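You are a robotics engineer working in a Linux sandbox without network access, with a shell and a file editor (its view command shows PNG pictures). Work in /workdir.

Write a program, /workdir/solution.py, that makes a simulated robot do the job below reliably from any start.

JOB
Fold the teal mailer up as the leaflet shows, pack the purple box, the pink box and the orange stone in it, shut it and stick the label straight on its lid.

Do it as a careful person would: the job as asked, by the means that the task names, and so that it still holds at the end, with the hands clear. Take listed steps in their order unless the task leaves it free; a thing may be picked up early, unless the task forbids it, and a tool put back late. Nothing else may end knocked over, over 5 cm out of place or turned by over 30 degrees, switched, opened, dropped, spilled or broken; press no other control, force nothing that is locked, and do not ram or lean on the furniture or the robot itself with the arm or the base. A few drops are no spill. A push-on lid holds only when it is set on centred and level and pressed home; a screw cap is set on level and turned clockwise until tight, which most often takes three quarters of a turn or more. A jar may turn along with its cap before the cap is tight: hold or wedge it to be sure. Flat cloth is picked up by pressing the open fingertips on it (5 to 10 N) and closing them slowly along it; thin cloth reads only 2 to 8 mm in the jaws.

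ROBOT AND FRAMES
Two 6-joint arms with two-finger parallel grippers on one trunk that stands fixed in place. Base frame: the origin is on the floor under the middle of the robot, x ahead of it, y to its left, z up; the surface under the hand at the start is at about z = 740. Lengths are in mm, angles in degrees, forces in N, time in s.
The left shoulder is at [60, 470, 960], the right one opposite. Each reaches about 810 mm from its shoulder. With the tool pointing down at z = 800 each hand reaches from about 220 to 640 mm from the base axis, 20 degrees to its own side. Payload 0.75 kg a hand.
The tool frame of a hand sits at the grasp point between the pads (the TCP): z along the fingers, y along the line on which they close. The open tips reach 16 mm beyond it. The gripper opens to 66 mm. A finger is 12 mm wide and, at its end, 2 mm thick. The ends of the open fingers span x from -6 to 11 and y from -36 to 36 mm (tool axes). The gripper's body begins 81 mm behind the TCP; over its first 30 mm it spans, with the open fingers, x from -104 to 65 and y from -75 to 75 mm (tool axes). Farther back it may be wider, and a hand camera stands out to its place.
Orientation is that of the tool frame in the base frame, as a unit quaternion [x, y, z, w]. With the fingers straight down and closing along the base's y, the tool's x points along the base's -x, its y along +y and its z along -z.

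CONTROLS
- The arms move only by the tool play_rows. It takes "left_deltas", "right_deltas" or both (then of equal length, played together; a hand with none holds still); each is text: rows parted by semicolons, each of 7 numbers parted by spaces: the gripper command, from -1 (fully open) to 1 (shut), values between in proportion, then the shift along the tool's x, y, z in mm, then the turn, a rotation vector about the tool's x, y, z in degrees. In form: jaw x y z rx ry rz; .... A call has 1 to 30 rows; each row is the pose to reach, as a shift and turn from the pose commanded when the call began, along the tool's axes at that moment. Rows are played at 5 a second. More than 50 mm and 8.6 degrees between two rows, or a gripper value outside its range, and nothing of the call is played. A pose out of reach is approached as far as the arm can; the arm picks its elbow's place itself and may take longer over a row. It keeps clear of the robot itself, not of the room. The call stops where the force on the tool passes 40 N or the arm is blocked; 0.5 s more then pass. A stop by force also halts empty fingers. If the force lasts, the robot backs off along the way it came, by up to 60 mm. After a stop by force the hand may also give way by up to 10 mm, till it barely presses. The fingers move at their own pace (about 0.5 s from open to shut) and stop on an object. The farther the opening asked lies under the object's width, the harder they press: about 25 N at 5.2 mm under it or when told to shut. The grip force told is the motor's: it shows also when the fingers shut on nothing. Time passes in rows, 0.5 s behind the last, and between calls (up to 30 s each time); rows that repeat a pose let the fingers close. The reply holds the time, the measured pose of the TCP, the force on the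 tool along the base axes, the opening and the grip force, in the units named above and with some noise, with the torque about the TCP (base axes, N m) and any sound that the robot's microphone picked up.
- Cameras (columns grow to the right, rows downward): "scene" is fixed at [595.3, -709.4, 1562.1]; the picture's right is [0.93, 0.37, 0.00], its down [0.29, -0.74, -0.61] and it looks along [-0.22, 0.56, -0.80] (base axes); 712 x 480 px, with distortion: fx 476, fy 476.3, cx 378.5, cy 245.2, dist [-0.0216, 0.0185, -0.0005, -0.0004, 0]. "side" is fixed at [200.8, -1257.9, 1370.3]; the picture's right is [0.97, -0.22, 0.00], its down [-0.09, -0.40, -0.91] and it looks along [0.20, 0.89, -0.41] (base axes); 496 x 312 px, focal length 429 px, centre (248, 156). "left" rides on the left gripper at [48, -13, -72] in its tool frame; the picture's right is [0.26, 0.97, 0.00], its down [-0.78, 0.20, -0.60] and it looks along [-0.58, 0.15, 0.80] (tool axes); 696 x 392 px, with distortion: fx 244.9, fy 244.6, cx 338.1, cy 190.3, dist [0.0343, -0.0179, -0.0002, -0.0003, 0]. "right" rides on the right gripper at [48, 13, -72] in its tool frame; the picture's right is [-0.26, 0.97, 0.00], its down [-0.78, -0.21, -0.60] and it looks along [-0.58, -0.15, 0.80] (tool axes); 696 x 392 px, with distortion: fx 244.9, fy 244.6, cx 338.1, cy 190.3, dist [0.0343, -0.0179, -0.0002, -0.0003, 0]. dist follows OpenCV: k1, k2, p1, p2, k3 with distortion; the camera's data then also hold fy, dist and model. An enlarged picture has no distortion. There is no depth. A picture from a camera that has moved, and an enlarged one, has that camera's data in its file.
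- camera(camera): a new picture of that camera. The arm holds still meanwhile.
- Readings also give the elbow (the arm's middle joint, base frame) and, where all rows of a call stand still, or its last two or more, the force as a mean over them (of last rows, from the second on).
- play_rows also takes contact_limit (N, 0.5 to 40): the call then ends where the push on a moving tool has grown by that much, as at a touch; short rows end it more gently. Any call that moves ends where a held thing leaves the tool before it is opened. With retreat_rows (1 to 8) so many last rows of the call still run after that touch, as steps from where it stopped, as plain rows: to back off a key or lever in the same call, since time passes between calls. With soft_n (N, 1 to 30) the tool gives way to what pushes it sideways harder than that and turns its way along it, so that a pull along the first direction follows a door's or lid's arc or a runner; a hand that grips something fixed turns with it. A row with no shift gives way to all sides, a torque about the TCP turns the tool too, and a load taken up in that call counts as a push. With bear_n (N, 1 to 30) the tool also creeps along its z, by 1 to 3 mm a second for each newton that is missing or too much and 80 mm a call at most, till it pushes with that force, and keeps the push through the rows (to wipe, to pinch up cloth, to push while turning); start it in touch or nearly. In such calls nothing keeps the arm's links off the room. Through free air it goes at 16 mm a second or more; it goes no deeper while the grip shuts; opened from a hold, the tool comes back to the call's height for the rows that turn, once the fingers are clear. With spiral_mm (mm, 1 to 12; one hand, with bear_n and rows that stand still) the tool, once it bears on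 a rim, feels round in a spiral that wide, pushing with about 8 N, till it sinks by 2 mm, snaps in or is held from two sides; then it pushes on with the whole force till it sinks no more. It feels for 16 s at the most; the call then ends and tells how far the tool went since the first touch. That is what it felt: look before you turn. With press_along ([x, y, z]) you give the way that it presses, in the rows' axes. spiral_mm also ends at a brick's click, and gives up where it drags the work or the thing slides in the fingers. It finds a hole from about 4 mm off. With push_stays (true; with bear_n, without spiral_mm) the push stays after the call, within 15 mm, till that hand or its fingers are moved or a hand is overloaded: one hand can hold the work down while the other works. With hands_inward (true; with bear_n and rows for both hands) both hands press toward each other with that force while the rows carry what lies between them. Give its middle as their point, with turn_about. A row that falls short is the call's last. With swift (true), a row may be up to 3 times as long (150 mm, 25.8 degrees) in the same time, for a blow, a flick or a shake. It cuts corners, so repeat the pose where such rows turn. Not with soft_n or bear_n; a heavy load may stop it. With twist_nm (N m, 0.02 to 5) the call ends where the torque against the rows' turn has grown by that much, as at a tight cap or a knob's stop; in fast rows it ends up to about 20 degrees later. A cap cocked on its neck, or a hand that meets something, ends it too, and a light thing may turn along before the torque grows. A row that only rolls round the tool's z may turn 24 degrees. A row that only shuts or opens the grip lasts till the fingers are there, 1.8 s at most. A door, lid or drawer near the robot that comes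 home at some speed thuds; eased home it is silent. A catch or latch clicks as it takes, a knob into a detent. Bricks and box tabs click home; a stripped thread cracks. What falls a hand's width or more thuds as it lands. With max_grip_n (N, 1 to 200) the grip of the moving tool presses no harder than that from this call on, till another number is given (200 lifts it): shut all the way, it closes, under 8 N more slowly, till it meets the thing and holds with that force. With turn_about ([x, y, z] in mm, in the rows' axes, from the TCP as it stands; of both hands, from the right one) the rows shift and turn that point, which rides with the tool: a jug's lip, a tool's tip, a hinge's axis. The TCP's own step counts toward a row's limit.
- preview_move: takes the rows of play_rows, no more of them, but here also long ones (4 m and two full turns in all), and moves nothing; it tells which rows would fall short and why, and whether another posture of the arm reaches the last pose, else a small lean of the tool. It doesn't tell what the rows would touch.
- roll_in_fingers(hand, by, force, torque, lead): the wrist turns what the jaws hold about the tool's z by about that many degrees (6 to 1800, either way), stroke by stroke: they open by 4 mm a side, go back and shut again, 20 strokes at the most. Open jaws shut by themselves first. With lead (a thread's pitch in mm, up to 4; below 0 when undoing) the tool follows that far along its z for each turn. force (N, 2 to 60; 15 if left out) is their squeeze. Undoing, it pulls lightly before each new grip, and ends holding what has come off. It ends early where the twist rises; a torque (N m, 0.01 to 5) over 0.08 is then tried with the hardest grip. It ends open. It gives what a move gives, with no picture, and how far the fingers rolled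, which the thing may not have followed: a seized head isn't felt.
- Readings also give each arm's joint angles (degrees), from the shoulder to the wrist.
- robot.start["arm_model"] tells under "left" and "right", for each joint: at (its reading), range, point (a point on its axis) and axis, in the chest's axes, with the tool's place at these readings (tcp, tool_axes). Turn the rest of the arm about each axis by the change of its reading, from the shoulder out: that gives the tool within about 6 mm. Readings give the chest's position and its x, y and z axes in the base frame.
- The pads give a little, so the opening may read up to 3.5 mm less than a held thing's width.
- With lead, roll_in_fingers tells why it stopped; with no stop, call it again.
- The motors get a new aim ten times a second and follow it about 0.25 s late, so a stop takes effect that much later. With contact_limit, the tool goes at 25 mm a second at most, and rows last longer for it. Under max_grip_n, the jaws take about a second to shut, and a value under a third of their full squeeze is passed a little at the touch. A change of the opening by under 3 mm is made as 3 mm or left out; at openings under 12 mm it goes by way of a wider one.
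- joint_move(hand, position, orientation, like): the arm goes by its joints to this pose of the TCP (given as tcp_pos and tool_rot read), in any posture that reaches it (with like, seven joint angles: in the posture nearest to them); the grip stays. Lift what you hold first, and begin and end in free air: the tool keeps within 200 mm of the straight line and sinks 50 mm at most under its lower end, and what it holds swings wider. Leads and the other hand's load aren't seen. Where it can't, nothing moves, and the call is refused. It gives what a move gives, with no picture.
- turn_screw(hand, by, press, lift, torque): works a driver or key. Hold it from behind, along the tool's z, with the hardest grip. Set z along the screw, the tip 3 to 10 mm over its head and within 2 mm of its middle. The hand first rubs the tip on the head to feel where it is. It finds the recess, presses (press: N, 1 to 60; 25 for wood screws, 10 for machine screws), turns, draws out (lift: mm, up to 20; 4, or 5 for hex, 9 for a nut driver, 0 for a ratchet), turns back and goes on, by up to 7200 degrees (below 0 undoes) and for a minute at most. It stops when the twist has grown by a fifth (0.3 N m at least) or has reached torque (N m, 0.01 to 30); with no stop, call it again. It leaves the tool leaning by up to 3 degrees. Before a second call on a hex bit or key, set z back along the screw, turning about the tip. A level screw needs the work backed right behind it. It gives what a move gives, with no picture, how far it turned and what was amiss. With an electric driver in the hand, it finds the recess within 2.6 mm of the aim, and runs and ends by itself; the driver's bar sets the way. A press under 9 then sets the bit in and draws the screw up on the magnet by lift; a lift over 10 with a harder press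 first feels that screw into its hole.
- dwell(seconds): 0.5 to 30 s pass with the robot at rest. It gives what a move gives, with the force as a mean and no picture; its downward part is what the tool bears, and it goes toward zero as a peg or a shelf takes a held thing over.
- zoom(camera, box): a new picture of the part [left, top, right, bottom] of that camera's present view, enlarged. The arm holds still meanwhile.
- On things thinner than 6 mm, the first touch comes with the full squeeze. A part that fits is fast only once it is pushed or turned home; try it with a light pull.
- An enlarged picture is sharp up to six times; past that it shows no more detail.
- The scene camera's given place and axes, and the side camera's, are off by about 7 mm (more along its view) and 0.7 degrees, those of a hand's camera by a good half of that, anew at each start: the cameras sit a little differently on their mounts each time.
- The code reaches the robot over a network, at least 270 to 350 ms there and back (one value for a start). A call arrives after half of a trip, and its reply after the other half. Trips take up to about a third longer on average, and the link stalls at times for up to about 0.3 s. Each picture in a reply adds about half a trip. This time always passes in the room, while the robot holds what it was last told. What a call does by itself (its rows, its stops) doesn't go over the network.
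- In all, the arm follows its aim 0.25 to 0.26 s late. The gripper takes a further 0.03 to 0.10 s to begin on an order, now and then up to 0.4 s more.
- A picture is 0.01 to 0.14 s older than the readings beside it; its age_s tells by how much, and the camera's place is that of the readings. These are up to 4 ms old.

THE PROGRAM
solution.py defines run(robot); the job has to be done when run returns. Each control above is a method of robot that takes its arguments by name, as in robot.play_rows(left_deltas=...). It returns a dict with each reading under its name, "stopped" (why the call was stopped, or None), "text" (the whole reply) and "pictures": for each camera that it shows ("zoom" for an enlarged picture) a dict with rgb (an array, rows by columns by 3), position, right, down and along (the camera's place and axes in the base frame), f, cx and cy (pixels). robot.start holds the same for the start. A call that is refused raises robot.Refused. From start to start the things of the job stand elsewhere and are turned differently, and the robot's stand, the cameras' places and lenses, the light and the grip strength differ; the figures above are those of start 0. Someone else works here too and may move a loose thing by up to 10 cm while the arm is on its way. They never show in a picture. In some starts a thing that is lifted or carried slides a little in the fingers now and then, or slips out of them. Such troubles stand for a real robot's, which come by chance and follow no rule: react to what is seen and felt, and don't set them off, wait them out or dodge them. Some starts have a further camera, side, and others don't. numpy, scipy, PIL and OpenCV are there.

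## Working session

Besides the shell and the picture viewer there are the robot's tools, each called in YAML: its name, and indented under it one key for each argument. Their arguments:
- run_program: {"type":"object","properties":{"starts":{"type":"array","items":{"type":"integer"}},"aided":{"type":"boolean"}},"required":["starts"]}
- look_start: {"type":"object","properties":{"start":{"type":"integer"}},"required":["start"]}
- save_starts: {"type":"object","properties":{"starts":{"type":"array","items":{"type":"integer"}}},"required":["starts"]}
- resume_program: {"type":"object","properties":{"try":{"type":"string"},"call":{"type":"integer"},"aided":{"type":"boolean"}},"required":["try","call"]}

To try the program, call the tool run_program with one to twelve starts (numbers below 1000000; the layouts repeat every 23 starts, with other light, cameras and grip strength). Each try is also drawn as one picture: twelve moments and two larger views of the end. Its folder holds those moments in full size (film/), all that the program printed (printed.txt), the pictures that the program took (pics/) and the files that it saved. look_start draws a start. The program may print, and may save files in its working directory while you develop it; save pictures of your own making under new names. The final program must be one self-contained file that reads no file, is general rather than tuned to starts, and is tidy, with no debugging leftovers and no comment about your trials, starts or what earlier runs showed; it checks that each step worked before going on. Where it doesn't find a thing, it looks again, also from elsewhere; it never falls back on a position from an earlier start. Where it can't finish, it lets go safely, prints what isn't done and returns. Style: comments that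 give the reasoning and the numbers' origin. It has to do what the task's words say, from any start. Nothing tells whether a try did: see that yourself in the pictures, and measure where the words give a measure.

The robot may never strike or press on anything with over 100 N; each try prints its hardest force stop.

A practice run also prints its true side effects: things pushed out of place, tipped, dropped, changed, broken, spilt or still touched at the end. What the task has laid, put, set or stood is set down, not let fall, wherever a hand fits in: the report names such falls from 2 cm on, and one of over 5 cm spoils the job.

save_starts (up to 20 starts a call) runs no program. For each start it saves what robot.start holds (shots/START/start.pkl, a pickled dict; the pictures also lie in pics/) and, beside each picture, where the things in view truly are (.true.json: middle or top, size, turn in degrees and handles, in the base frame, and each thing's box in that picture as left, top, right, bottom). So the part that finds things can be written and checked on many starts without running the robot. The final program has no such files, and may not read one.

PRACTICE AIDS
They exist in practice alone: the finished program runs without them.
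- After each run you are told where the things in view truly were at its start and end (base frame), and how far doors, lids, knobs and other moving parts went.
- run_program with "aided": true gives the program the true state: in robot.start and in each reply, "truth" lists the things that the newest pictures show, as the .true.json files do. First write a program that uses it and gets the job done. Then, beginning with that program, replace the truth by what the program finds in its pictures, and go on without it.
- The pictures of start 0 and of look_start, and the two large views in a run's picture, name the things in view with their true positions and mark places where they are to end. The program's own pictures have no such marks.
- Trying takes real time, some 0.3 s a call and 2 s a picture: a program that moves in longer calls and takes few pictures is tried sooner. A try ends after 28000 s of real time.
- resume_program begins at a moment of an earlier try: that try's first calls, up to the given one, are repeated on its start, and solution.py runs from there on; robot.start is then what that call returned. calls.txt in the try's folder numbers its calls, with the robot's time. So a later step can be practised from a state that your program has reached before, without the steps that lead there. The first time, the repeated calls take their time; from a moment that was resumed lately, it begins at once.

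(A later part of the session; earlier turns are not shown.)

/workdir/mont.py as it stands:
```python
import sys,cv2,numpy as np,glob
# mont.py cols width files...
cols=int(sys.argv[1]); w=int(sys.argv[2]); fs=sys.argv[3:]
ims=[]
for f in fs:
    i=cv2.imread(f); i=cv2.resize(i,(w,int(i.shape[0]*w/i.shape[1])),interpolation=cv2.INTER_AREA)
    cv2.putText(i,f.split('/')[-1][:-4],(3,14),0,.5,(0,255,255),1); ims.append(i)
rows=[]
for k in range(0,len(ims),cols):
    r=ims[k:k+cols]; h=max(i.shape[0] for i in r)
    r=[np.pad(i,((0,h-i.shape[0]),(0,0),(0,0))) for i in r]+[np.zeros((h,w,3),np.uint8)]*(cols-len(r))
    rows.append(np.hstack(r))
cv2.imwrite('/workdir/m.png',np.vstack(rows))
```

```bash
cd /workdir && cat src/i_lid.py; cat src/g_carry.py
```

```text
# ---------------------------------------------------------------- packing and shutting

# The three do not fit side by side with room for fingers, so the long box goes in first and the other two across it.
# All stay clear of the walls, where the lid's wings and flap come down.
# name: X and Y in the mailer, the height of what it lies on, the turn of its long side.
BERTHS = {"purple box": (3, 4, CARD, 0), "pink box": (37, 5, CARD + 16, 90), "orange stone": (-28, 5, CARD + 16, 90)}
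CLOSED = {"lid": 91, "flap": 89}


def berth_of(mailer, name):
    x, y, z, turn = BERTHS[name]
    return Thing(mailer.at(x, y, z + GOODS[name][2] / 2), mailer.yaw + turn, GOODS[name])


def lid_ways(mailer, tag):
    """Ways to take the upright lid from above, just under the flap's crease."""
    Q = mailer.frames()["lid"][0]
    for x, slant, roll in itertools.product((20, 45), (0, 15, 30), (0, 180)):
        R = turned(Q[:, 2] * slant * -TAGS[tag]) @ tool_axes(-Q[:, 1], Q[:, 2]) @ about_z(roll)
        station = (mailer.on("lid", TAGS[tag] * x, 200), R, jaw_for(40))
        yield slant / 8 + x / 10, [backed(station, 85), station]


def wing_ways(mailer, tag):
    """Ways to push a wing round with the shut fingers, from behind the upright lid."""
    s, name = TAGS[tag], "wing " + tag
    for lean, slant, roll in itertools.product((25, 40), (15, 30, 45), range(0, 360, 45)):
        arc = [touching(mailer.folded({name: a}), name, (s * 120, 176), leaning(-mailer.axes[:, 1], np.interp(a, [0, 100], [5, lean]), -s * slant, roll))
               for a in np.linspace(mailer.angles[name] - 20, peak_of(name), 16)]
        yield 0, [raised(arc[0], 50)] + arc


def steady_ways(mailer, tag):
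    """Ways to press the box on the table by the outer edge of a side wall."""
    s = TAGS[tag]
    for lean, roll in itertools.product((20, 30, 40), (0, 180)):
        station = (mailer.at(s * 90, -10, 62.5), leaning(s * mailer.axes[:, 0], lean, 0, roll), SHUT)
        yield abs(lean - 30) / 5, [raised(station, 50), station]


def flap_ways(mailer, tag):
    """Ways to pinch the flap and bend it forward. The lid is left where it stands."""
    Q = mailer.frames()["flap"][0]
    for x, slant, roll, peak in itertools.product((10, 30), (0, 15, 30), (0, 180), (100, 90, 80)):
        R = turned(Q[:, 2] * slant * -TAGS[tag]) @ tool_axes(-Q[:, 1], Q[:, 2]) @ about_z(roll)
        grip = (mailer.on("flap", TAGS[tag] * x, 228), R, jaw_for(40))
        arc = [carried(grip, "flap", mailer, mailer.folded({"flap": a})) for a in np.linspace(mailer.angles["flap"], peak, 9)[1:]]
        yield slant / 8 + (100 - peak), [backed(grip, 60), grip] + arc


def shut_ways(mailer, tag):
    """The near finger bends the flap down and in, so that it passes inside the front wall; the far one takes the lid home."""
    s, rear = TAGS[tag], mailer.axes[:, 1]
    for x, slant, roll in itertools.product((10, 30), (0, 15, 30), (0, 180)):
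        def tips(lid, flap):
            shape = mailer.folded({"lid": lid, "flap": flap})
            return shape.on("flap", s * x, np.interp(lid, [15, 50, 64, 73], [252, 244, 243, 233]), -CARD / 2), shape.on("lid", s * x, 181, -CARD / 2)

        def station(near, far):
            across = unit(far - near)
            R = turned(across * s * slant) @ tool_axes(cross(across, mailer.axes[:, 0]), across) @ about_z(roll)
            return (near + far) / 2 - R[:, 2] * 5 * sind(slant), R, jaw_for(np.linalg.norm(far - near))

        span = 66 * unit(rear + 0.3 * UP)
        stations = [station(tips(*a)[0], tips(*a)[0] + span) for a in ((0, mailer.angles["flap"] - 12), (4, 60), (14, 75), (28, 88), (40, 98))]
        stations += [station(*tips(*a)) for a in ((48, 108), (50, 118), (58, 118), (66, 114), (73, 104))]
        stations += [station(tips(lid, 90)[1] - opening * (rear * cosd(lean) + UP * sind(lean)), tips(lid, 90)[1])
                     for lid, opening, lean in ((81, 44, 12), (90, 50, 8))]
        yield slant / 8, [raised(stations[0], 35)] + stations


class Closer(Folder):
    def plan_packing(self, mailer):
        """The cost of packing the goods, each with the hand on whose side it lies. It is higher if one has to be moved first."""
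        total, packed = 0, []
        for name in BERTHS:
            berth, side = berth_of(mailer, name), side_of(self.things[name])
            ways = list(carry_ways(self.things[name], berth, mailer))
            around = self.around(side, GOODS, [as_met(mailer, name)], [])
            around.things += packed
            cost = self.best(side, ways, around, 10)[0]
            if np.isinf(cost):
                cost = 60 + self.best(side, [(cost, stations[2:]) for cost, stations in ways], around, 10)[0]
            total, packed = total + cost, packed + [berth.solid]
        return total

    def well_packed(self, name):
        """Whether it lies in the tray, under the lid and clear of where its wings and flap come down."""
        x, y, z = self.mailer.local(self.things[name].solid.points).T
        return np.abs(x).max() < 77 and -46 < y.min() and y.max() < 58 and z.max() < 57

    def examine(self, name):
        """See how one of the goods has come to lie in the tray, from steep enough to look over the walls."""
        middle, views = self.things[name].middle, []
        for side in SIDES:
            self.park(other_side(side))
            views += [self.peer(side, vec(*middle[:2], TABLE + 30), 240, slant) for slant in (0, 25)]
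        self.things[name] = find_fallen(views, name, middle, self.mailer)

    def pack(self, name):
        """Lay one of the goods in its berth, and see that it is there."""
        berth = berth_of(self.mailer, name)
        self.spot(name)
        thing = self.things[name]        # it may have slipped from the jaws before, in the tray or beside it
        if in_tray(thing, self.mailer):
            self.examine(name)
            if self.well_packed(name) and (np.linalg.norm(self.things[name].middle - berth.middle) < 12 or not self.plan_shift(name, berth)[2]):
                return
        else:
            self.things[name] = Thing((*thing.middle[:2], TABLE + thing.size[2] / 2), thing.yaw, thing.size)
            if not self.plan_shift(name, berth)[2] and not self.put_aside(name, card_points(self.mailer), berth):
                raise Trouble(f"the hands find no way to the tray with the {name}")
        self.shift(name, berth)
        self.locate()
        self.spot(name)
        if not self.well_packed(name):
            raise Trouble(f"the {name} does not lie where it should")

    def plan_wing(self, mailer, side):
        name = "wing " + TAG_OF[side]
        return self.pair(side, wing_ways(mailer, TAG_OF[side]), [name], lid_ways(mailer, TAG_OF[other_side(side)]), ["lid", "flap"], swung(mailer, name))

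    def fold_wing(self, side):
        """One hand holds the lid while the other folds a wing."""
        name, holder = "wing " + TAG_OF[side], other_side(side)
        _, work, hold = self.staged(lambda mailer: self.plan_wing(mailer, side), f"fold the {name}")
        self.approach(side, work)
        self.take_hold(holder, *hold)
        self.bear_down(holder, 4)
        self.push_round(side, name, work, self.mailer.angles[name] - 20)
        self.mailer = self.mailer.folded({name: rest_of(name)})
        self.let_go(holder, 85)
        self.locate(name)
        if self.mailer.angles[name] < 84:
            raise Trouble(f"the {name} has not stayed in")

    def plan_lid(self, mailer, ways):
        """One hand works on the lid while the other presses the box down."""
        return cheapest(self.pair(side, ways(mailer, TAG_OF[side]), branch("lid"), steady_ways(mailer, tag), side_panels(tag) + ["wing " + tag], [mailer])
                        for side, tag in zip(SIDES, "RL"))

    def steadied(self, ways, purpose):
        side, work, hold = self.staged(lambda mailer: self.plan_lid(mailer, ways), purpose)
        self.approach(side, work)
        self.press(other_side(side), hold)
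        if self.arms[other_side(side)].tip()[0][2] < TABLE + 50:       # the wall is 62 mm high, and the reading good to a few mm
            raise Trouble(f"the {other_side(side)} hand has slipped off the wall")
        return side, work

    def fold_flap(self):
        side, (above, grip, *arc) = self.steadied(flap_ways, "fold the flap")
        self.take_hold(side, above, grip)
        self.go(side, arc, turn=5, free=False)
        self.go(side, arc[-2:3:-1], turn=5, free=False)
        self.let_go(side)
        self.mailer = self.mailer.folded({"flap": rest_after(self.mailer.angles["flap"] + np.linalg.norm(turn_of(arc[-1][1] @ grip[1].T)))})
        self.lift_off(other_side(side))
        self.locate("flap")
        if self.mailer.angles["flap"] < 30:
            raise Trouble("the flap has not stayed bent")

    def shut(self):
        side, (_, *path) = self.steadied(shut_ways, "shut the lid")
        self.go(side, path[:1], step=15)
        for part in (path[1:7], path[7:9], path[9:10], path[10:11], path[11:]):
            self.go(side, part, step=5, turn=3, glide=True, free=False)
        self.go(side, [self.arms[side].pushing(path[-1], -8 * UP)], step=4, free=False)
        self.go(side, [path[-1], raised(path[-1], 70)], step=10, free=False)
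        self.mailer = self.mailer.folded(CLOSED)
        self.lift_off(other_side(side))
        self.see_shut()

    def see_shut(self):
        """Unless its flap is in, the lid springs half way open."""
        self.locate("lid")
        if self.mailer.angles["lid"] < 75:
            raise Trouble("the lid has not stayed shut")
        self.mailer = self.mailer.folded(CLOSED)


# ---------------------------------------------------------------- holding and moving the mailer

TAG_OF = {"left": "L", "right": "R"}
PIVOT = vec(0, 55, 0)        # the middle of the flat blank


def carried(station, name, before, after):
    """The station of a hand that holds this panel, once the mailer has moved or folded."""
    (R, t), (Q, u) = before.frames()[name], after.frames()[name]
    return u + Q @ R.T @ (station[0] - t), Q @ R.T @ station[1], SHUT


def pinch_ways(mailer, name):
    """Ways to take an upright panel from above, 18 mm under its top edge, with the pads in its plane."""
    Q = mailer.frames()[name][0]
    normal, down = Q[:, 2], -Q @ PANELS[name][2]
    spots = [(x, -92) for x in (-60, -28, 28, 60)] if name == "front" else [(TAGS[name[-1]] * 122, 80)]
    for spot, slant, roll in itertools.product(spots, (0, -15, 15, -30, 30), (0, 180)):
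        station = (mailer.on(name, *spot), turned(normal * slant) @ tool_axes(down, normal) @ about_z(roll), jaw_for(40))
        yield abs(slant) / 8, [backed(station, 55), station]


def wall_ways(mailer, tag):
    """Ways to take a finished side wall from above."""
    s = TAGS[tag]
    for along, slant, roll in itertools.product((-10, -25), (16, 8, 24), (0, 180)):
        station = (mailer.at(s * 90, along, 36), leaning(s * mailer.axes[:, 0], 0, s * slant, roll), jaw_for(40))
        yield abs(slant - 16) / 4 + abs(along) / 10, [backed(station, 55), station]


def handles(mailer):
    """What the mailer can be pulled along by: the panels that the hand touches there, and the ways to take hold."""
    if mailer.angles["lid"] > 45:
        return []
    walls = [(side_panels(tag), wall_ways(mailer, tag)) for tag in mailer.locked()]
    return walls or [([name], pinch_ways(mailer, name)) for name in ("front", "back ear L", "back ear R") if mailer.angles[name] > 55]


def routes(start, goal):
    """Ways to slide the mailer, shortest first: straight, or by way of a spot where it turns. Yields the mailer at every 15 mm."""
    first, last, turn = start.at(*PIVOT)[:2], goal.at(*PIVOT)[:2], wrap(goal.yaw - start.yaw)
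    found = []
    for swing in (turn, turn - 360 * np.sign(turn)):
        found.append([(*first, 0), (*last, swing)])
        for x, y, early, late in itertools.product(range(380, 540, 30), range(-120, 300, 30), (0, 0.3), (1, 0.7)):
            found.append([(*first, 0), (x, y, early * swing), (x, y, late * swing), (*last, swing)])

    def lengths(corners):
        return np.linalg.norm(np.diff(corners, axis=0) * (1, 1, 3), axis=1)      # a degree moves the blank's rim by some 3 mm

    for corners in sorted(found, key=lambda corners: lengths(corners).sum()):
        marks = np.r_[0, np.cumsum(lengths(corners) + 1e-6)]
        places = np.column_stack([np.interp(np.linspace(0, marks[-1], int(marks[-1] / 15) + 2), marks, c) for c in np.transpose(corners)])
        yield [start.copy(x=x - dx, y=y - dy, yaw=start.yaw + swing) for x, y, swing in places for dx, dy, _ in [about_z(start.yaw + swing) @ PIVOT]]


class Mover(Porter):
    def take_hold(self, side, above, station, thickest=6):
        """Pinch card. One layer reads about 2 mm in the jaws, a finished side wall 9."""
        self.travel(side, above)
        self.go(side, [station], step=15, settle=True)
        self.go(side, [station[:2] + (SHUT,)] * 4, max_grip_n=200)
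        if not 1.0 < self.arms[side].opening < thickest:
            raise Trouble(f"the {side} hand has not got hold of the card")

    def bear_down(self, side, force):
        """The arms give 4 mm for each newton sideways, so a hand holds the mailer by pressing it on the table."""
        arm = self.arms[side]
        self.go(side, [arm.pushing(arm.tip() + (arm.jaw,), -force * UP)], step=5, free=False)

    def let_go(self, side, distance=55, opening=40):
        station = self.arms[side].tip() + (SHUT,)
        self.go(side, [station] + [backed(station, 0, jaw_for(opening))] * 2 + [backed(station, distance, jaw_for(opening))], step=20)

    def press(self, side, stations, force=-15 * UP):
        above, station = stations
        self.travel(side, above)
        self.go(side, [raised(station, 8)])
        self.go(side, [station, self.arms[side].pushing(station, force)], step=4, free=False)

    def lift_off(self, side):
        tip, R = self.arms[side].tip()
        self.go(side, [(tip, R), (tip + UP * 80, R)], free=False)

    def leeway(self, mailer):
        """How far the mailer stays from what must not be moved, and from tipping off the table."""
        points = card_points(mailer)
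        fixed = [thing.solid.distance(points).min() for name, thing in self.things.items() if name not in GOODS]
        return min(plate_distance(points), self.on_table(mailer.at(0, 30, 0)) - 50, *fixed)

    def free_routes(self, goal):
        ends = min(self.leeway(self.mailer), self.leeway(goal)) - 3
        for wanted in (min(25, ends), min(10, ends)):
            for route in routes(self.mailer, goal):
                if all(self.leeway(mailer) > wanted for mailer in some(route, 7) + route):
                    yield route

    def plan_leg(self, side, route):
        """The hold with which this hand gets the mailer farthest along the route."""
        start, ways = route[0], []
        for touched, holds in handles(start):
            for cost, (above, grip) in self.rank(side, holds, self.around(side, [*touched, *GOODS], others=[]), 20):
                path = [(mailer.at(*start.local(grip[0])), about_z(mailer.yaw - start.yaw) @ grip[1], SHUT) for mailer in route[1:]]
                ways += [(cost + 8 * (len(path) - end) + 30 * (end < len(path)), [above, grip] + path[:end]) for end in range(1, len(path) + 1)]
        cost, stations = self.best(side, ways, self.around(side, [*PANELS, *GOODS], others=[]))
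        return cost, side, stations

    def plan_carry(self, goal):
        """A route that the hands can cover between them, with a step to spare at each change, and its first leg."""
        for route in itertools.islice(self.free_routes(goal), 0, 200, 7):       # neighbours in that order are much alike
            legs, rest = [], route
            while len(legs) < 4:
                legs.append(cheapest(self.plan_leg(side, rest) for side in SIDES)[1:])
                steps = len(legs[-1][1] or ()) - 2
                if steps == len(rest) - 1:
                    return route, *legs[0]
                if steps < 3:
                    break
                rest = rest[steps - 1:]
        raise Trouble("the hands find no way to move the mailer")

    def carry(self, goal):
        """Slide the mailer to the goal, changing hands as often as the wrists need."""
        for _ in range(6):
            route, side, stations = self.plan_carry(goal)
            self.clear(np.vstack([card_points(mailer) for mailer in route]))
            above, grip, *path = stations
            self.approach(side, stations)
            self.take_hold(side, above, grip, 12)
            self.go(side, [raised(station[:2], 6) for station in [grip] + path] + path[-1:], step=15, turn=5, free=False)
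            self.mailer = route[len(path)]
            self.let_go(side)
            self.locate()
            if np.hypot(goal.x - self.mailer.x, goal.y - self.mailer.y) + 3 * abs(wrap(goal.yaw - self.mailer.yaw)) < 20:
                return
        raise Trouble("the mailer does not get to where it is wanted")

    def better_place(self, plan, cost):
        """A place where the plan costs so much less than here that the move is worth it, or None."""
        places = []
        for x, y, yaw in itertools.product((355, 380, 405, 430, 455), range(-90, 240, 30), (-78, -90, -102)):
            place = self.mailer.copy(x=x, y=y, yaw=yaw)
            leeway = self.leeway(place)
            if leeway > 10 and self.on_table(card_points(place, ["floor"])) > 5:
                # Off the middle, the farther arm reaches best when the lid is turned a little its way.
                places.append((abs(x - WORKPLACE.x) / 5 + abs(y - WORKPLACE.y) / 12 + abs(yaw + 90 + y / 15) / 1.2 + max(0, 60 - leeway) / 3, place))
        found = []
        for prior, place in sorted(places, key=lambda p: p[0]):
            total = prior + plan(place)[0]
            if np.isfinite(total):
                found.append((total, place))
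            if len(found) >= 8:
                break
        total, place = cheapest(found)[:2]
        return place if total + 15 < cost else None

    def staged(self, plan, purpose, easy=1000):
        """A plan's outcome, less its cost. Unless it is easy where the mailer lies, the mailer is first slid to a better place."""
        found = plan(self.mailer)
        for _ in range(2):       # it may arrive so far off that the plan is still poor
            goal = self.better_place(plan, found[0]) if found[0] > easy and handles(self.mailer) else None
            if not goal:
                break
            self.carry(goal)
            found = plan(self.mailer)
        if np.isinf(found[0]):
            raise Trouble(f"the hands have no room to {purpose}")
        return found[1:]
```

View /workdir/runs/176_start162/film.png

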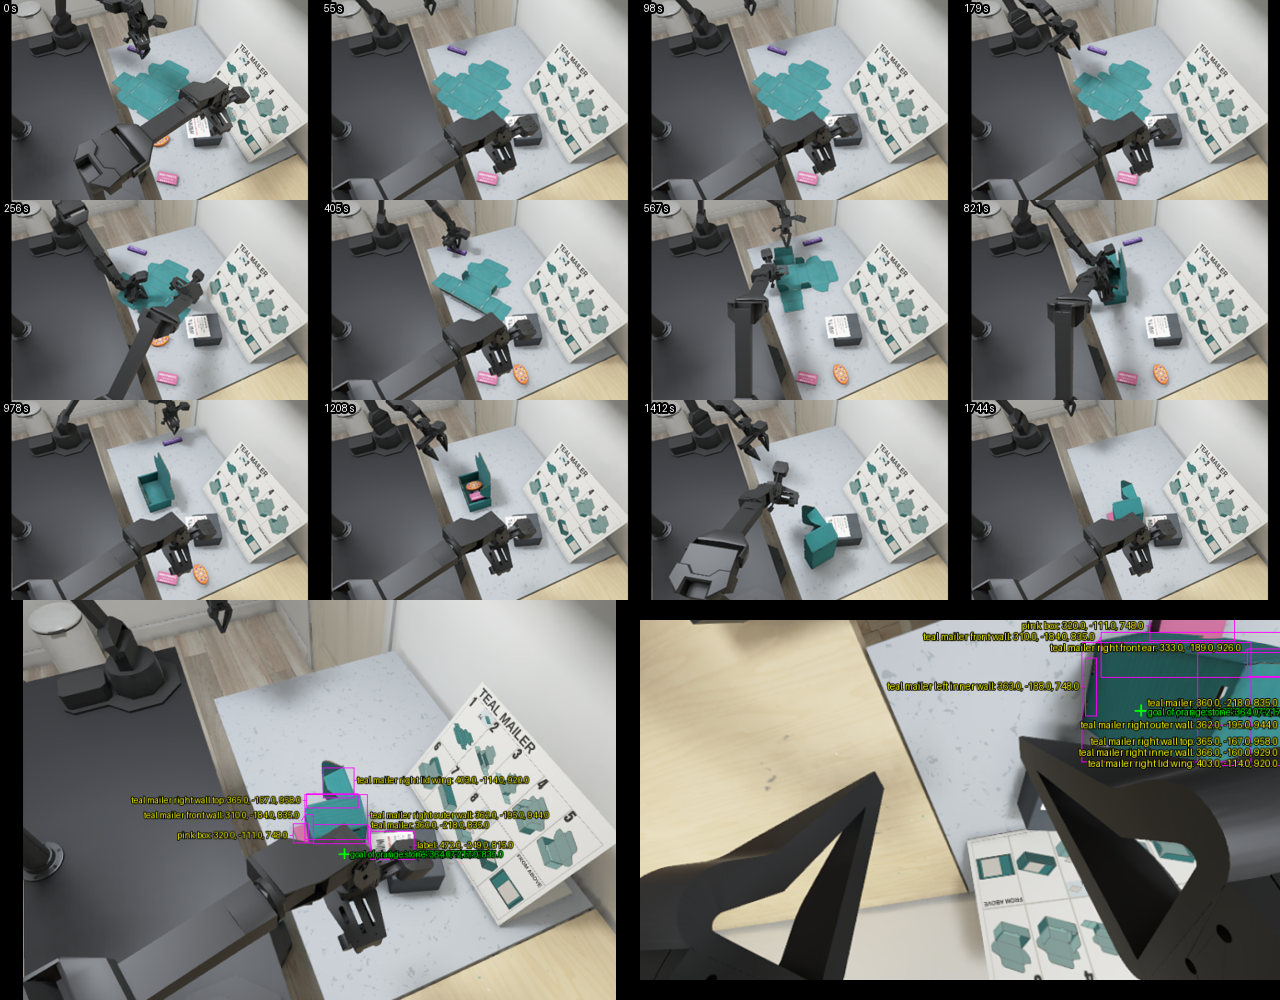

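```bash
cd /workdir && ls runs/176_start162/pics/*.png | sed 's/.*\///' | tr '\n' ' ' | cut -c1-3000; echo; grep -n camera runs/176_start162/calls.txt | awk '{print $1}' | cut -d: -f1 | tr '\n' ' '; echo; cat src/z_dev.py | head -150
```

```text
000_left.png 000_right.png 000_scene.png 000_side.png 008_left.png 011_left.png 013_left.png 016_left.png 021_right.png 023_right.png 026_right.png 028_right.png 033_left.png 035_left.png 038_left.png 041_left.png 043_left.png 046_left.png 049_left.png 053_right.png 056_right.png 058_right.png 061_right.png 063_right.png 066_right.png 069_right.png 085_left.png 087_right.png 104_left.png 106_right.png 129_left.png 131_right.png 135_right.png 137_right.png 145_right.png 171_left.png 173_right.png 177_left.png 179_left.png 200_left.png 202_right.png 217_left.png 219_right.png 234_left.png 236_right.png 255_left.png 257_right.png 275_left.png 278_right.png 297_left.png 299_right.png 310_left.png 312_right.png 330_right.png 343_right.png 355_left.png 367_left.png 374_left.png 377_right.png 389_left.png 392_right.png 395_left.png 397_left.png 412_left.png 414_right.png 417_left.png 421_right.png 423_right.png 433_right.png 438_left.png 440_right.png 444_right.png 446_right.png 448_right.png 457_right.png 463_left.png 466_right.png 469_left.png 482_left.png 484_right.png 499_left.png 501_right.png 517_left.png 519_right.png 521_left.png 523_right.png 525_left.png 528_right.png 533_left.png 535_right.png 537_left.png 539_right.png 541_left.png 544_right.png 548_left.png 551_right.png 553_left.png 555_right.png 557_left.png 560_right.png 564_left.png 566_right.png 568_left.png 570_right.png 573_left.png 576_right.png 580_left.png 582_right.png 584_left.png 586_right.png 588_left.png 591_right.png 596_left.png 598_right.png 600_left.png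 602_right.png 604_left.png 607_right.png 611_left.png 613_right.png 615_left.png 617_right.png 620_left.png 623_right.png 627_left.png 629_right.png 631_left.png 633_right.png 635_left.png 638_right.png 

6 8 10 12 15 17 19 21 24 26 28 30 32 34 36 39 41 43 45 47 49 51 64 66 79 81 100 102 105 107 114 137 139 142 144 163 165 178 180 194 196 213 215 232 234 252 254 264 266 283 295 306 317 324 327 338 341 344 346 360 362 365 368 370 380 385 387 390 392 394 403 409 411 414 427 429 443 445 460 462 464 466 468 471 475 477 479 481 483 486 490 492 494 496 498 501 505 507 509 511 513 516 520 522 524 526 528 531 535 537 539 541 543 546 550 552 554 556 558 561 565 567 569 571 573 576 


# ---------------------------------------------------------------- development only
import pickle, os, sys, time, traceback
np.set_printoptions(precision=1, suppress=True, linewidth=220)
LOG = open('log.txt', 'a', buffering=1)
def log(*a): print(*a, file=LOG)
TN={'floor':'teal mailer','front':'front wall','back':'back wall','lid':'lid','flap':'tuck flap'}
for t,w in (('L','left'),('R','right')):
    TN.update({f'front ear {t}':f'{w} front ear',f'back ear {t}':f'{w} back ear',f'outer {t}':f'{w} outer wall',f'top {t}':f'{w} wall top',f'inner {t}':f'{w} inner wall',f'wing {t}':f'{w} lid wing'})
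SHORT={k:''.join(w[0] for w in k.split()) if ' ' in k else k[:2] for k in TN}; SHORT['floor']='TIP'
WATCH=set(); TRACE=set(); PREVIEW=set()
def hook(cls,name):
    def deco(f):
        old=getattr(cls,name) if isinstance(cls,type) else globals()[name]
        new=lambda *a,**k: f(old,*a,**k)
        if isinstance(cls,type): setattr(cls,name,new)
        else: globals()[name]=new
    return deco
@hook(Rig,'call')
def _(old,J,name,**k):
    if name=='play_rows' and PREVIEW&{f.name for f in traceback.extract_stack()}:
        p=J.robot.preview_move(**{a:b for a,b in k.items() if 'deltas' in a}); J.n+=1; log('  preview',J.n,p['text'][:400])
    r=old(J,name,**k); J.n=getattr(J,'n',0)+1
    if 'out of reach' in r['text']: log('  reach:',r['text'][:300],{s:(a.q.round(),a.q_aim.round()) for s,a in J.arms.items()})
    if r.get('stopped') or r.get('heard') or 'out of reach' in r['text']: log('  !',J.n,r.get('stopped'),r.get('heard'),'reach'*('out of reach' in r['text']))
    if 'truth' in r:
        J.truth=getattr(J,'truth',{})
        for t in r['truth']: J.truth[t['name'].replace('teal mailer ','')]=dict(t,n=J.n)
    return r
def keep(v): return dict({k:getattr(v,k) for k in ('p','R','f','centre','dist','readings')},png=cv2.imencode('.png',v.rgb)[1],white=getattr(v,'white',1.0))
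@hook(View,'balance')
def _(old,v,w): v.white=w; old(v,w)
def dump(J,tag,**k):
    if 'DRY' in globals(): return
    os.makedirs('v',exist_ok=True); pickle.dump(dict(_pack(k),truth=getattr(J,'truth',None),n=J.n),open(f'v/{J.n:04d}_{tag}.pkl','wb'))
def _pack(v):
    if isinstance(v,View): return keep(v)
    if type(v).__name__ in globals() and isinstance(globals()[type(v).__name__],type) and type(v).__module__==_pack.__module__: return ('__obj',type(v).__name__,_pack(v.__dict__))
    if isinstance(v,dict): return {k:_pack(x) for k,x in v.items()}
    if type(v) in (list,tuple): return type(v)(_pack(x) for x in v)
    return v
def START0(): return dict(pickle.load(open('/workdir/shots/22/start.pkl','rb')))
def _unpack(v):
    if type(v) is tuple and len(v)==3 and isinstance(v[0],str) and v[0]=='__obj':
        o=globals()[v[1]].__new__(globals()[v[1]]); o.__dict__.update(_unpack(v[2])); getattr(o,'angles',{}).setdefault('floor',0.0); return o
    if isinstance(v,dict) and 'png' in v:
        w=View(dict(rgb=cv2.imdecode(v['png'],1),position=v['p'],right=v['R'][:,0],down=v['R'][:,1],along=v['R'][:,2],f=v['f'][0],fy=v['f'][1],cx=v['centre'][0]+.5,cy=v['centre'][1]+.5,dist=v['dist']),v['white']); w.readings=v['readings']; w.fingers=w.readings and finger_mask(Arm(w.readings[0],START0()),w); return w
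    if isinstance(v,dict): return {k:_unpack(x) for k,x in v.items()}
    if type(v) in (list,tuple): return type(v)(_unpack(x) for x in v)
    return v
def save(J,name):
    pickle.dump(_pack({k:v for k,v in J.__dict__.items() if k not in ('robot','reply')}),open(f'ck_{name}.pkl','wb'))
def restore(robot,path):
    J=Job(robot); fresh=J.arms; J.__dict__.update(_unpack(pickle.load(open('/workdir/runs/'+path,'rb'))))
    for s,a in J.arms.items(): a.__dict__.update({k:v for k,v in fresh[s].__dict__.items() if k not in a.__dict__})
    return J
def pose(m): return f'({m.x:.0f},{m.y:.0f},{m.yaw:.0f})'
def shape(J):
    T=getattr(J,'truth',{}); out=[]
    for k,a in J.mailer.angles.items():
        t=T.get(TN[k]); t=t.get('now',t.get('tilt')) if t and t['n']>=J.n-6 else None
        if abs(a-J.__dict__.setdefault('told',{}).get(k,0))>3 or (t is not None and abs(t-a)>4): out.append(f"{SHORT[k]}{a:.0f}"+(f"/{t:.0f}" if t is not None else '')); J.told[k]=a
    return ' '.join(out)
def off(J):
    t=getattr(J,'truth',{}).get('teal mailer')
    return f"e({J.mailer.x-t['centre'][0]:.1f},{J.mailer.y-t['centre'][1]:.1f},{wrap(J.mailer.yaw-t['yaw']):.1f})" if t else ''
def snap(J,tag='',centre=None,size=200):
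    if 'DRY' in globals(): return
    if not hasattr(J,'scene0'): w=View(J.call('camera',camera='scene')['pictures']['scene']); J.scene0=(w.p,w.R,w.f,w.centre)
    p,R,f,c=J.scene0; q=((J.mailer.at(0,20,50) if centre is None else centre)-p)@R; u=q[:2]/q[2]*f+c; h=size*f[0]/q[2]
    reply=J.reply; r=J.call('zoom',camera='scene',box=[int(v) for v in (max(0,u[0]-h),max(0,u[1]-h*.7),min(712,u[0]+h),min(480,u[1]+h*.7))]); J.reply=reply
    os.makedirs('s',exist_ok=True); cv2.imwrite(f's/{J.n:04d}_{tag}.png',np.asarray(r['pictures']['zoom']['rgb'])[...,::-1])
def note(J,side,tag):
    a=J.arms[side]; t,R=a.tip(); m=J.mailer
    A,B=sorted((m.local(t+s*R[:,1]*a.opening/2) for s in (1,-1)),key=lambda p:-np.hypot(*p[:2]))
    log('   ',J.n,tag,side[0],'A',A,'B',B,'lag',m.axes.T@(t-a.aim()[0]),'F',(m.axes.T@a.force).round(),'o',a.opening,J.reply.get(side+'_gripper_force'))
SPLIT=set()
def true_tray(J):
    t=getattr(J,'truth',{}).get('teal mailer')
    return f"tray{J.mailer.local(vec(*t['centre'])).round()}{wrap(t['yaw']-J.mailer.yaw):.1f}" if t and t['n']==J.n else ''
@hook(Rig,'go')
def _(old,J,side,stations,*a,**k):
    fr=sys._getframe(2); name=fr.f_code.co_name; tag=f'{name}{fr.f_lineno-fr.f_code.co_firstlineno}'
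    for part in [[s] for s in stations] if tag in SPLIT else [stations]:
        try: old(J,side,part,*a,**k)
        finally:
            if name in WATCH or name in TRACE: note(J,side,tag)
        if name in WATCH: snap(J,tag); T=getattr(J,"truth",{}); log("        ",true_tray(J),*[f"{SHORT[k]}{T[v]['now']:.0f}" for k,v in TN.items() if v in T and T[v]['n']==J.n and abs(T[v].get('now',0))>3])
FITS=[]; PLAYS=[]
@hook(Rig,'play')
def _(old,J,side,path,settle=False,from_reading=False,free=True,**k):
    a=J.arms[side]; rec=dict(side=side,free=free,fr=from_reading,q0=a.q.copy(),aim0=a.q_aim.copy(),cmd0=a.q_command.copy(),path=np.array([p[0] for p in path]),extra=a.extra_lead.copy(),load=bool(J.load))
    old(J,side,path,False,from_reading,free,**k)
    if 'DRY' not in globals():
        PLAYS.append(dict(rec,n=J.n,q=a.q.copy(),aim=a.q_aim.copy(),cmd=a.q_command.copy(),lag=a.tip()[0]-a.aim()[0],force=a.force,settle=settle,error=a.error.copy(),way=a.way.copy()))
        if len(PLAYS)%10==0: pickle.dump(PLAYS,open('plays.pkl','wb'))
    if settle and np.linalg.norm(a.tip()[0]-a.aim()[0])>1.2: J.play(side,path[-1:],from_reading=True)
@hook(None,'fit_mailer')
def _(old,m,views,loose,*a):
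    r=old(m,views,loose,*a)
    if loose: FITS.append((m,views,r[2]['good'],r[2]['share']))
    return r
@hook(Surveyor,'locate')
def _(old,J,*creases,**k):
    FITS.clear(); before=J.mailer
    try: old(J,*creases,**k)
    finally:
        if FITS:
            log('   ',J.n,'loc',pose(J.mailer),f'd{np.hypot(before.x-J.mailer.x,before.y-J.mailer.y):.0f}',off(J),' '.join(f'{g}:{s:.2f}' for _,_,g,s in FITS if s>=max(f[3] for f in FITS)-1e-9 or (g,s)==FITS[0][2:]),shape(J))
            dump(J,'loc',before=before,after=J.mailer,views=FITS[0][1],creases=creases)
@hook(Surveyor,'take_stock')
def _(old,J,views):
    r=old(J,views); T=getattr(J,'truth',{}); dump(J,'stock',views=views,mailer=J.mailer)
    log('   ',J.n,'stock',pose(J.mailer),off(J),np.array(J.table).ravel().round(),r,*[f"{n[:4]}{(t.middle-T[n]['centre'])[:2].round()}" if n in T else f'{n[:4]}{t.middle[:2].round()}' for n,t in J.things.items() if n!='feeder']); return r
@hook(Porter,'recognise')
def _(old,J,view,name):
    before=J.things[name]; r=old(J,view,name); t=getattr(J,'truth',{}).get(name); th=J.things[name]; dump(J,'rec',view=view,name=name,before=before)
    if 'DRY' not in globals(): log('   ',J.n,'rec',name,r and round(r),t and ((th.middle-t['centre']).round(1),round(wrap(th.yaw-t['yaw']-90*('stone' in name),180),1)))
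    return r
@hook(Porter,'shift')
def _(old,J,name,berth): log('   ',J.n,'shift',name,J.things[name].middle[:2].round(),'->',berth.middle[:2].round()); old(J,name,berth)
@hook(Porter,'shove')
def _(old,J,name): log('   ',J.n,'shove',name); old(J,name)
@hook(Mover,'carry')
def _(old,J,goal): log('   ',J.n,'carry',pose(J.mailer),'->',pose(goal)); old(J,goal)
@hook(Mover,'take_hold')
def _(old,J,side,*a):
    try: old(J,side,*a)
    finally:
        if 'take_hold' in TRACE or sys._getframe(2).f_code.co_name=='carry': log('   ',J.n,'hold',side,J.mailer.local(J.arms[side].tip()[0]).round(),J.arms[side].opening)
@hook(Mover,'staged')
def _(old,J,plan,purpose,*a):
    costs=[]
    def p(m):
        r=plan(m)
        if m is J.mailer: costs.append(f'{r[0]:.0f}'+(r[1][0] if len(r)>1 and isinstance(r[1],str) else ''))
        return r
    try: return old(J,p,purpose,*a)
    finally: log('   ',J.n,'plan',purpose,*costs)
@hook(None,'find_stuck_label')
def _(old,view,m):
    th,sc=old(view,m); t=getattr(JOB,'truth',{}).get('label'); log('   ',JOB.n,'stuck',m.local(th.middle),round(wrap(th.yaw-m.yaw),1),round(sc,2),pose(m),true_tray(JOB),t and (m.local(vec(*t['centre'])).round(),round(wrap(t['yaw']-m.yaw),1))); dump(JOB,'stuck',views=[view],mailer=m); return th,sc
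@hook(Labeller,'spot_label')
def _(old,J):
    before=J.things['label']; old(J); t=getattr(J,'truth',{}).get('label'); th=J.things['label']
    log('   ',J.n,'label',(th.middle-before.middle).round(),t and ((th.middle-t['centre']).round(1),round(wrap(th.yaw-t['yaw']),1)))
@hook(Job,'withdraw')
def _(old,J):
    e=sys.exc_info()[1]
```

```bash
cd /workdir && P=runs/176_start162/pics && python3 mont.py 2 640 $P/463_left.png $P/466_right.png $P/499_left.png $P/501_right.png $P/517_left.png $P/519_right.png; sed -n 150,210p src/z_dev.py
```

```text
    e=sys.exc_info()[1]
    if e:
        log('  TROUBLE',J.n,e,[f.name for f in traceback.extract_tb(e.__traceback__) if f.name not in ('_','<lambda>','attempt')]); snap(J,'trouble'); J.troubles=getattr(J,'troubles',0)+1
        if J.troubles>=MOST: raise Enough
    old(J)
class Enough(Exception): pass
MOST=99
def dev(robot,start=None,until=99,most=99,watch='',trace=''):
    """start: 'NNN_startN/K' resumes at step K"""
    global JOB,MOST; MOST=most; WATCH.update(watch.split()); TRACE.update(trace.split())
    first=int(start.split('/')[1]) if start else 0
    J=JOB=restore(robot,start.replace('/','/ck_')+'.pkl') if start else Job(robot); J.n=getattr(J,'n',0); J.troubles=0
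    if start and 'DRY' not in globals():
        for s,a in J.arms.items(): a.take(robot.start)
    try:
        for k,step in list(enumerate(J.steps()))[first:until]:
            save(J,k); log(f'STEP {k} @{J.n} {step[0]} t={J.reply.get("t",0):.0f} cpu={time.process_time():.0f}')
            if not J.attempt(*step): log('GAVE UP'); return J
        save(J,k+1); log(f'END {k+1} @{J.n}'); J.withdraw()
    except Enough: pass
    except Exception as e: log('CRASH Error',repr(e),[f'{f.name}:{f.lineno}' for f in traceback.extract_tb(e.__traceback__)][-7:],traceback.extract_tb(e.__traceback__)[-1].line)
    return J
@hook(Folder,'brace')
def _(old,J,side,*a): old(J,side,*a); J.holder=side; save(J,'r'); log(f'BRACED @{J.n} {side}')
@hook(Folder,'bend_back')
def _(old,J): old(J); save(J,'b'); log(f'BENT @{J.n}')
def pick(robot,*paths):
    """the checkpoint that matches robot.start"""
    global JOB
    def miss(p):
        J=restore(robot,p); return sum(np.linalg.norm(a.tcp-robot.start[s+'_tcp_pos']) for s,a in J.arms.items())
    import glob
    paths=[q[len('/workdir/runs/'):] for p in paths for q in glob.glob('/workdir/runs/'+p)]
    p=min(paths,key=miss); log('picked',p,round(miss(p),1)); J=JOB=restore(robot,p); J.path=p
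    for s,a in J.arms.items(): a.take(robot.start)
    return J
def rejoin(robot,path):
    """a checkpoint from an earlier moment, with the arms as they stand now (in free air)"""
    global JOB
    J=JOB=restore(robot,path)
    for s,a in J.arms.items():
        a.take(robot.start); a.q_aim,a.q_command=a.q.copy(),a.q+a.lead(a.q,np.zeros(6)); a.command=a.chain(a.q_command)[:2]; a.jaw=jaw_for(a.opening); J.anchor(s)
    return J
def told(J):
    snap(J,'t'); T=J.truth; log(*[f"{SHORT[k]}{T[v]['now']:.0f}" for k,v in TN.items() if v in T and T[v]['n']==J.n and abs(T[v].get('now',0))>3])
@hook(Porter,'slid')
def _(old,J,side,name,thing,take):
    r=old(J,side,name,thing,take); t=getattr(J,'truth',{}).get(name); tip,R=J.arms[side].tip()
    log('   ',J.n,'slid',name,round(r@take[1].T@thing.axes[:,0],1),'slant',round(np.degrees(np.arccos(-R[2,2]))),'o',J.arms[side].opening); return r
@hook(Closer,'well_packed')
def _(old,J,name):
    T=getattr(J,'truth',{}); t,m=T.get(name),T.get('teal mailer')
    if t and m: log('   ',J.n,'lies',name,'true',Mailer(*m['centre'][:2],m['yaw']).local(t['centre']).round(),'seen',J.mailer.local(J.things[name].middle).round())
    return old(J,name)
@hook(None,'find_fallen')
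def _(old,views,name,near,m):
    th=old(views,name,near,m); t=getattr(JOB,'truth',{}).get(name); dump(JOB,'fallen',views=views,name=name,near=near,mailer=m)
    log('   ',JOB.n,'fallen',name,m.local(th.middle).round(),'long',(m.axes.T@th.axes[:,0]*100).round(),'up',(m.axes.T@th.axes[:,2]*100).round(),'err',t and (th.middle-t['centre']).round()); return th
```

View /workdir/m.png

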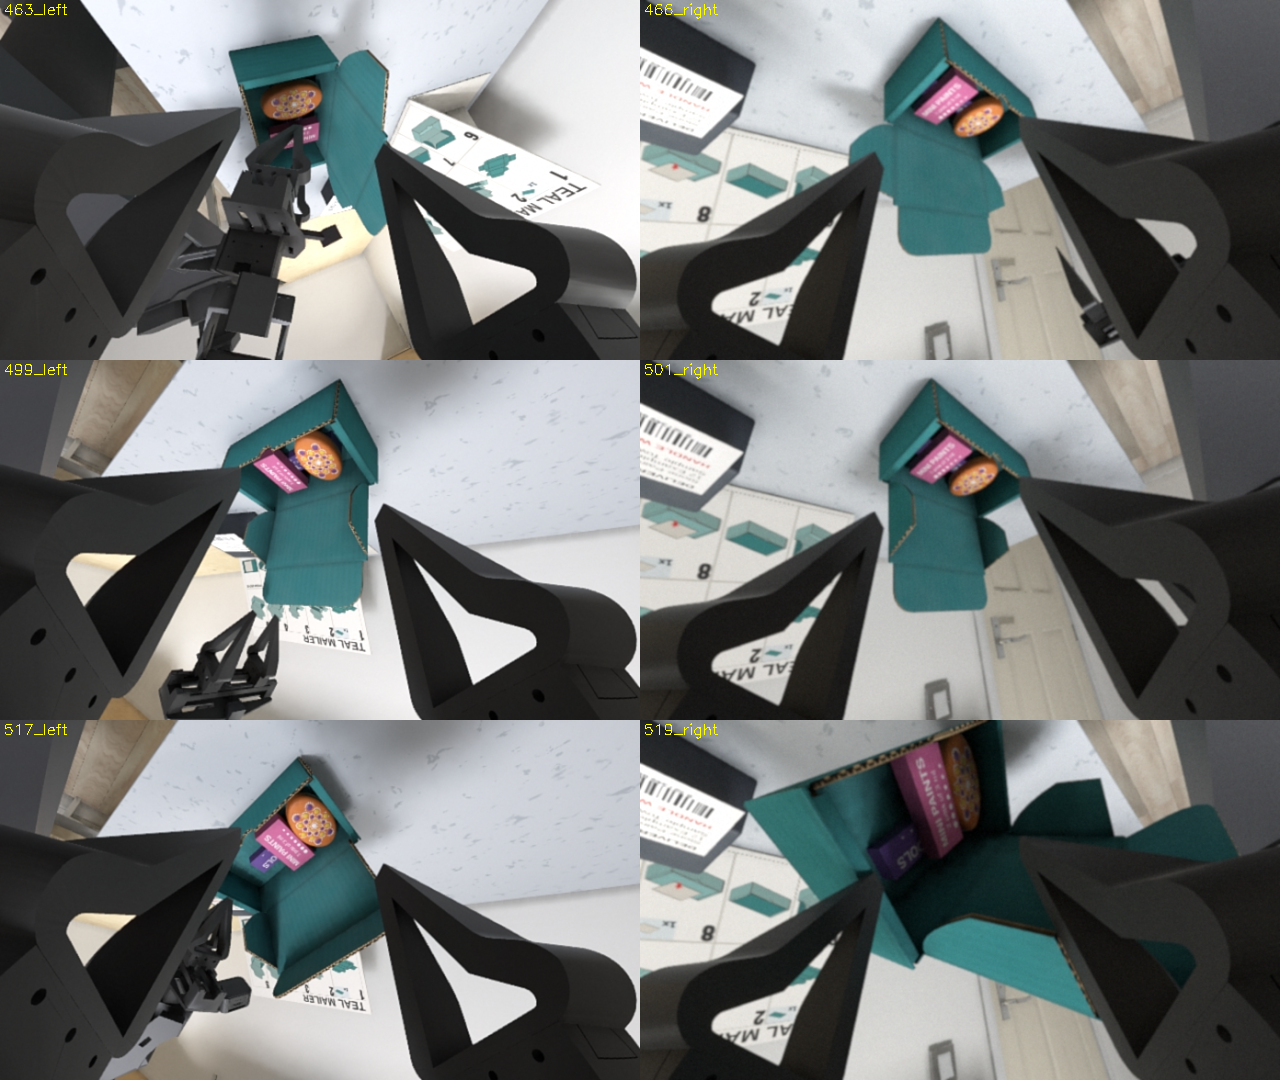

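```bash
cd /workdir && cat > probe.py <<'E'
import numpy as np, cv2
def run(robot):
    s=robot.start
    def rd(r,t): print(t,{k:r[k] for k in ('right_tcp_pos','right_ft_force','right_opening','right_gripper_force','left_tcp_pos','right_tool_rot')})
    def tr(r):
        for t in r.get('truth',[]):
            if t['name']=='teal mailer' or 'right' in t['name'] or 'front wall' in t['name']: print('  ',t['name'],t.get('centre'),t.get('now'),t.get('tilt'))
    rd(s,'start')
    def pics(tag):
        r=robot.zoom(camera='scene',box=[300,130,480,260]); cv2.imwrite(f'{tag}_scene.png',np.asarray(r['pictures']['zoom']['rgb'])[...,::-1]); tr(r)
        for c in ('right','left'):
            r=robot.camera(camera=c); cv2.imwrite(f'{tag}_{c}.png',np.asarray(r['pictures'][c]['rgb'])[...,::-1])
        try:
            r=robot.zoom(camera='side',box=[200,60,360,200]); cv2.imwrite(f'{tag}_side.png',np.asarray(r['pictures']['zoom']['rgb'])[...,::-1])
        except Exception as e: print(e)
    pics('a')
E
cp probe.py solution.py
```

```text
(no output)
```

resume_program:
  try: "176_start162"
  call: 457
  aided: true

```text
start 162: the program ran to its end; ended at 1292 s after 4 calls; force stops 0; side effects: parcel right roll is still touched; picture: runs/177_start162/film.png
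truly, at the start (base frame, mm): teal mailer middle [351.0, 30.0, 741.0], turned -58.0 degrees; purple box middle [395.0, 363.0, 748.0], turned -48.0 degrees; teal mailer inside top [354.0, 32.0, 743.0], turned -58.0 degrees; pink box middle [281.0, -380.0, 748.0], turned -35.0 degrees; orange stone middle [314.0, -218.0, 749.0], turned 92.0 degrees; label middle [472.0, -249.0, 815.0], turned -108.0 degrees; label feeder middle [507.0, -260.0, 777.0], turned -108.0 degrees; teal mailer back wall middle [421.0, 73.0, 741.0], turned to -0.0 degrees (shut 90.0, open 0.0); teal mailer left outer wall middle [287.0, 135.0, 741.0], turned to -0.0 degrees (shut 90.0, open 0.0); teal mailer left back ear middle [360.0, 168.0, 741.0], turned to 0.0 degrees (shut 90.0, open 0.0); teal mailer front wall middle [282.0, -12.0, 741.0], turned to -0.0 degrees (shut 90.0, open 0.0); teal mailer left wall top middle [270.0, 162.0, 741.0], turned to 0.0 degrees (shut 90.0, open 0.0); teal mailer left front ear middle [224.0, 84.0, 741.0], turned to -0.0 degrees (shut 90.0, open 0.0); teal mailer lid middle [488.0, 115.0, 741.0], turned to -0.0 degrees (shut 90.0, open 0.0); teal mailer left inner wall middle [253.0, 189.0, 741.0], turned to 0.0 degrees (shut 90.0, open 0.0); teal mailer right outer wall middle [415.0, -74.0, 741.0], turned to -0.0 degrees (shut 90.0, open 0.0)
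truly, at the end (base frame, mm): teal mailer middle [386.0, 27.0, 741.0], turned -93.0 degrees; purple box middle [395.0, 23.0, 751.0], turned -92.0 degrees; teal mailer inside top [390.0, 26.0, 743.0], turned -93.0 degrees; pink box middle [391.0, -9.0, 767.0], turned 176.0 degrees; orange stone middle [395.0, 58.0, 768.0], turned 86.0 degrees; label middle [472.0, -249.0, 815.0], turned -108.0 degrees; teal mailer right wall top middle [381.0, -64.0, 799.0], turned to 95.0 degrees (shut 90.0, open 0.0); teal mailer right outer wall middle [381.0, -67.0, 771.0], turned to 89.5 degrees (shut 90.0, open 0.0); teal mailer right inner wall middle [381.0, -60.0, 770.0], turned to 85.1 degrees (shut 90.0, open 0.0); teal mailer right front ear middle [351.0, -62.0, 769.0], turned to 89.4 degrees (shut 90.0, open 0.0); teal mailer right lid wing middle [415.0, -58.0, 851.0], turned to 88.5 degrees (shut 90.0, open 0.0); teal mailer right back ear middle [411.0, -65.0, 769.0], turned to 89.4 degrees (shut 90.0, open 0.0); teal mailer tuck flap middle [424.0, 25.0, 920.0], turned to 45.4 degrees (shut 90.0, open 0.0); teal mailer front wall middle [333.0, 29.0, 770.0], turned to 89.4 degrees (shut 90.0, open 0.0); teal mailer left lid wing middle [424.0, 108.0, 851.0], turned to 87.6 degrees (shut 90.0, open 0.0); teal mailer lid middle [440.0, 24.0, 850.0], turned to -0.8 degrees (shut 90.0, open 0.0)
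truly, parts that move: teal mailer back wall turns from 90 (shut) to 0 (open) degrees: -0 at the start, -0.1 to 92.6 on the way, 89.5 at the end; teal mailer left outer wall turns from 90 (shut) to 0 (open) degrees: -0 at the start, -0 to 90.4 on the way, 89.5 at the end; teal mailer left back ear turns from 90 (shut) to 0 (open) degrees: 0 at the start, 0 to 171.7 on the way, 89.4 at the end; teal mailer front wall turns from 90 (shut) to 0 (open) degrees: -0 at the start, -0 to 136.1 on the way, 89.4 at the end; teal mailer left wall top turns from 90 (shut) to 0 (open) degrees: 0 at the start, -0.1 to 99 on the way, 91 at the end; teal mailer left front ear turns from 90 (shut) to 0 (open) degrees: -0 at the start, -1.9 to 170.9 on the way, 89.4 at the end; teal mailer lid turns from 90 (shut) to 0 (open) degrees: -0 at the start, -2.4 to 1.5 on the way, -0.8 at the end; teal mailer left inner wall turns from 90 (shut) to 0 (open) degrees: 0 at the start, 0 to 102.3 on the way, 88.3 at the end
start {'right_tcp_pos': [375.9, -68.5, 814.8], 'right_ft_force': [2.4, 3.8, 19.7], 'right_opening': 0.0, 'right_gripper_force': 22.1, 'left_tcp_pos': [373.0, 74.7, 945.4], 'right_tool_rot': [0.017, 0.968, 0.25, -0.012]}
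   teal mailer [386.0, 27.0, 741.0] None 0
   teal mailer right wall top [381.0, -63.0, 799.0] 95.0 None
   teal mailer right outer wall [381.0, -67.0, 771.0] 89.5 None
   teal mailer right inner wall [381.0, -60.0, 770.0] 85.1 None
   teal mailer right front ear [351.0, -62.0, 769.0] 89.4 None
   teal mailer right lid wing [415.0, -58.0, 852.0] 88.5 None
   teal mailer right back ear [411.0, -65.0, 769.0] 89.4 None
   teal mailer front wall [333.0, 29.0, 770.0] 89.4 None
```

```bash
cd /workdir && cp cand_176.py solution.py; ls runs/177_start162; python3 mont.py 2 640 runs/177_start162/a_*.png
```

```text
a_left.png
a_right.png
a_scene.png
a_side.png
calls.txt
film
film.png
pics
printed.txt
solution.py
```

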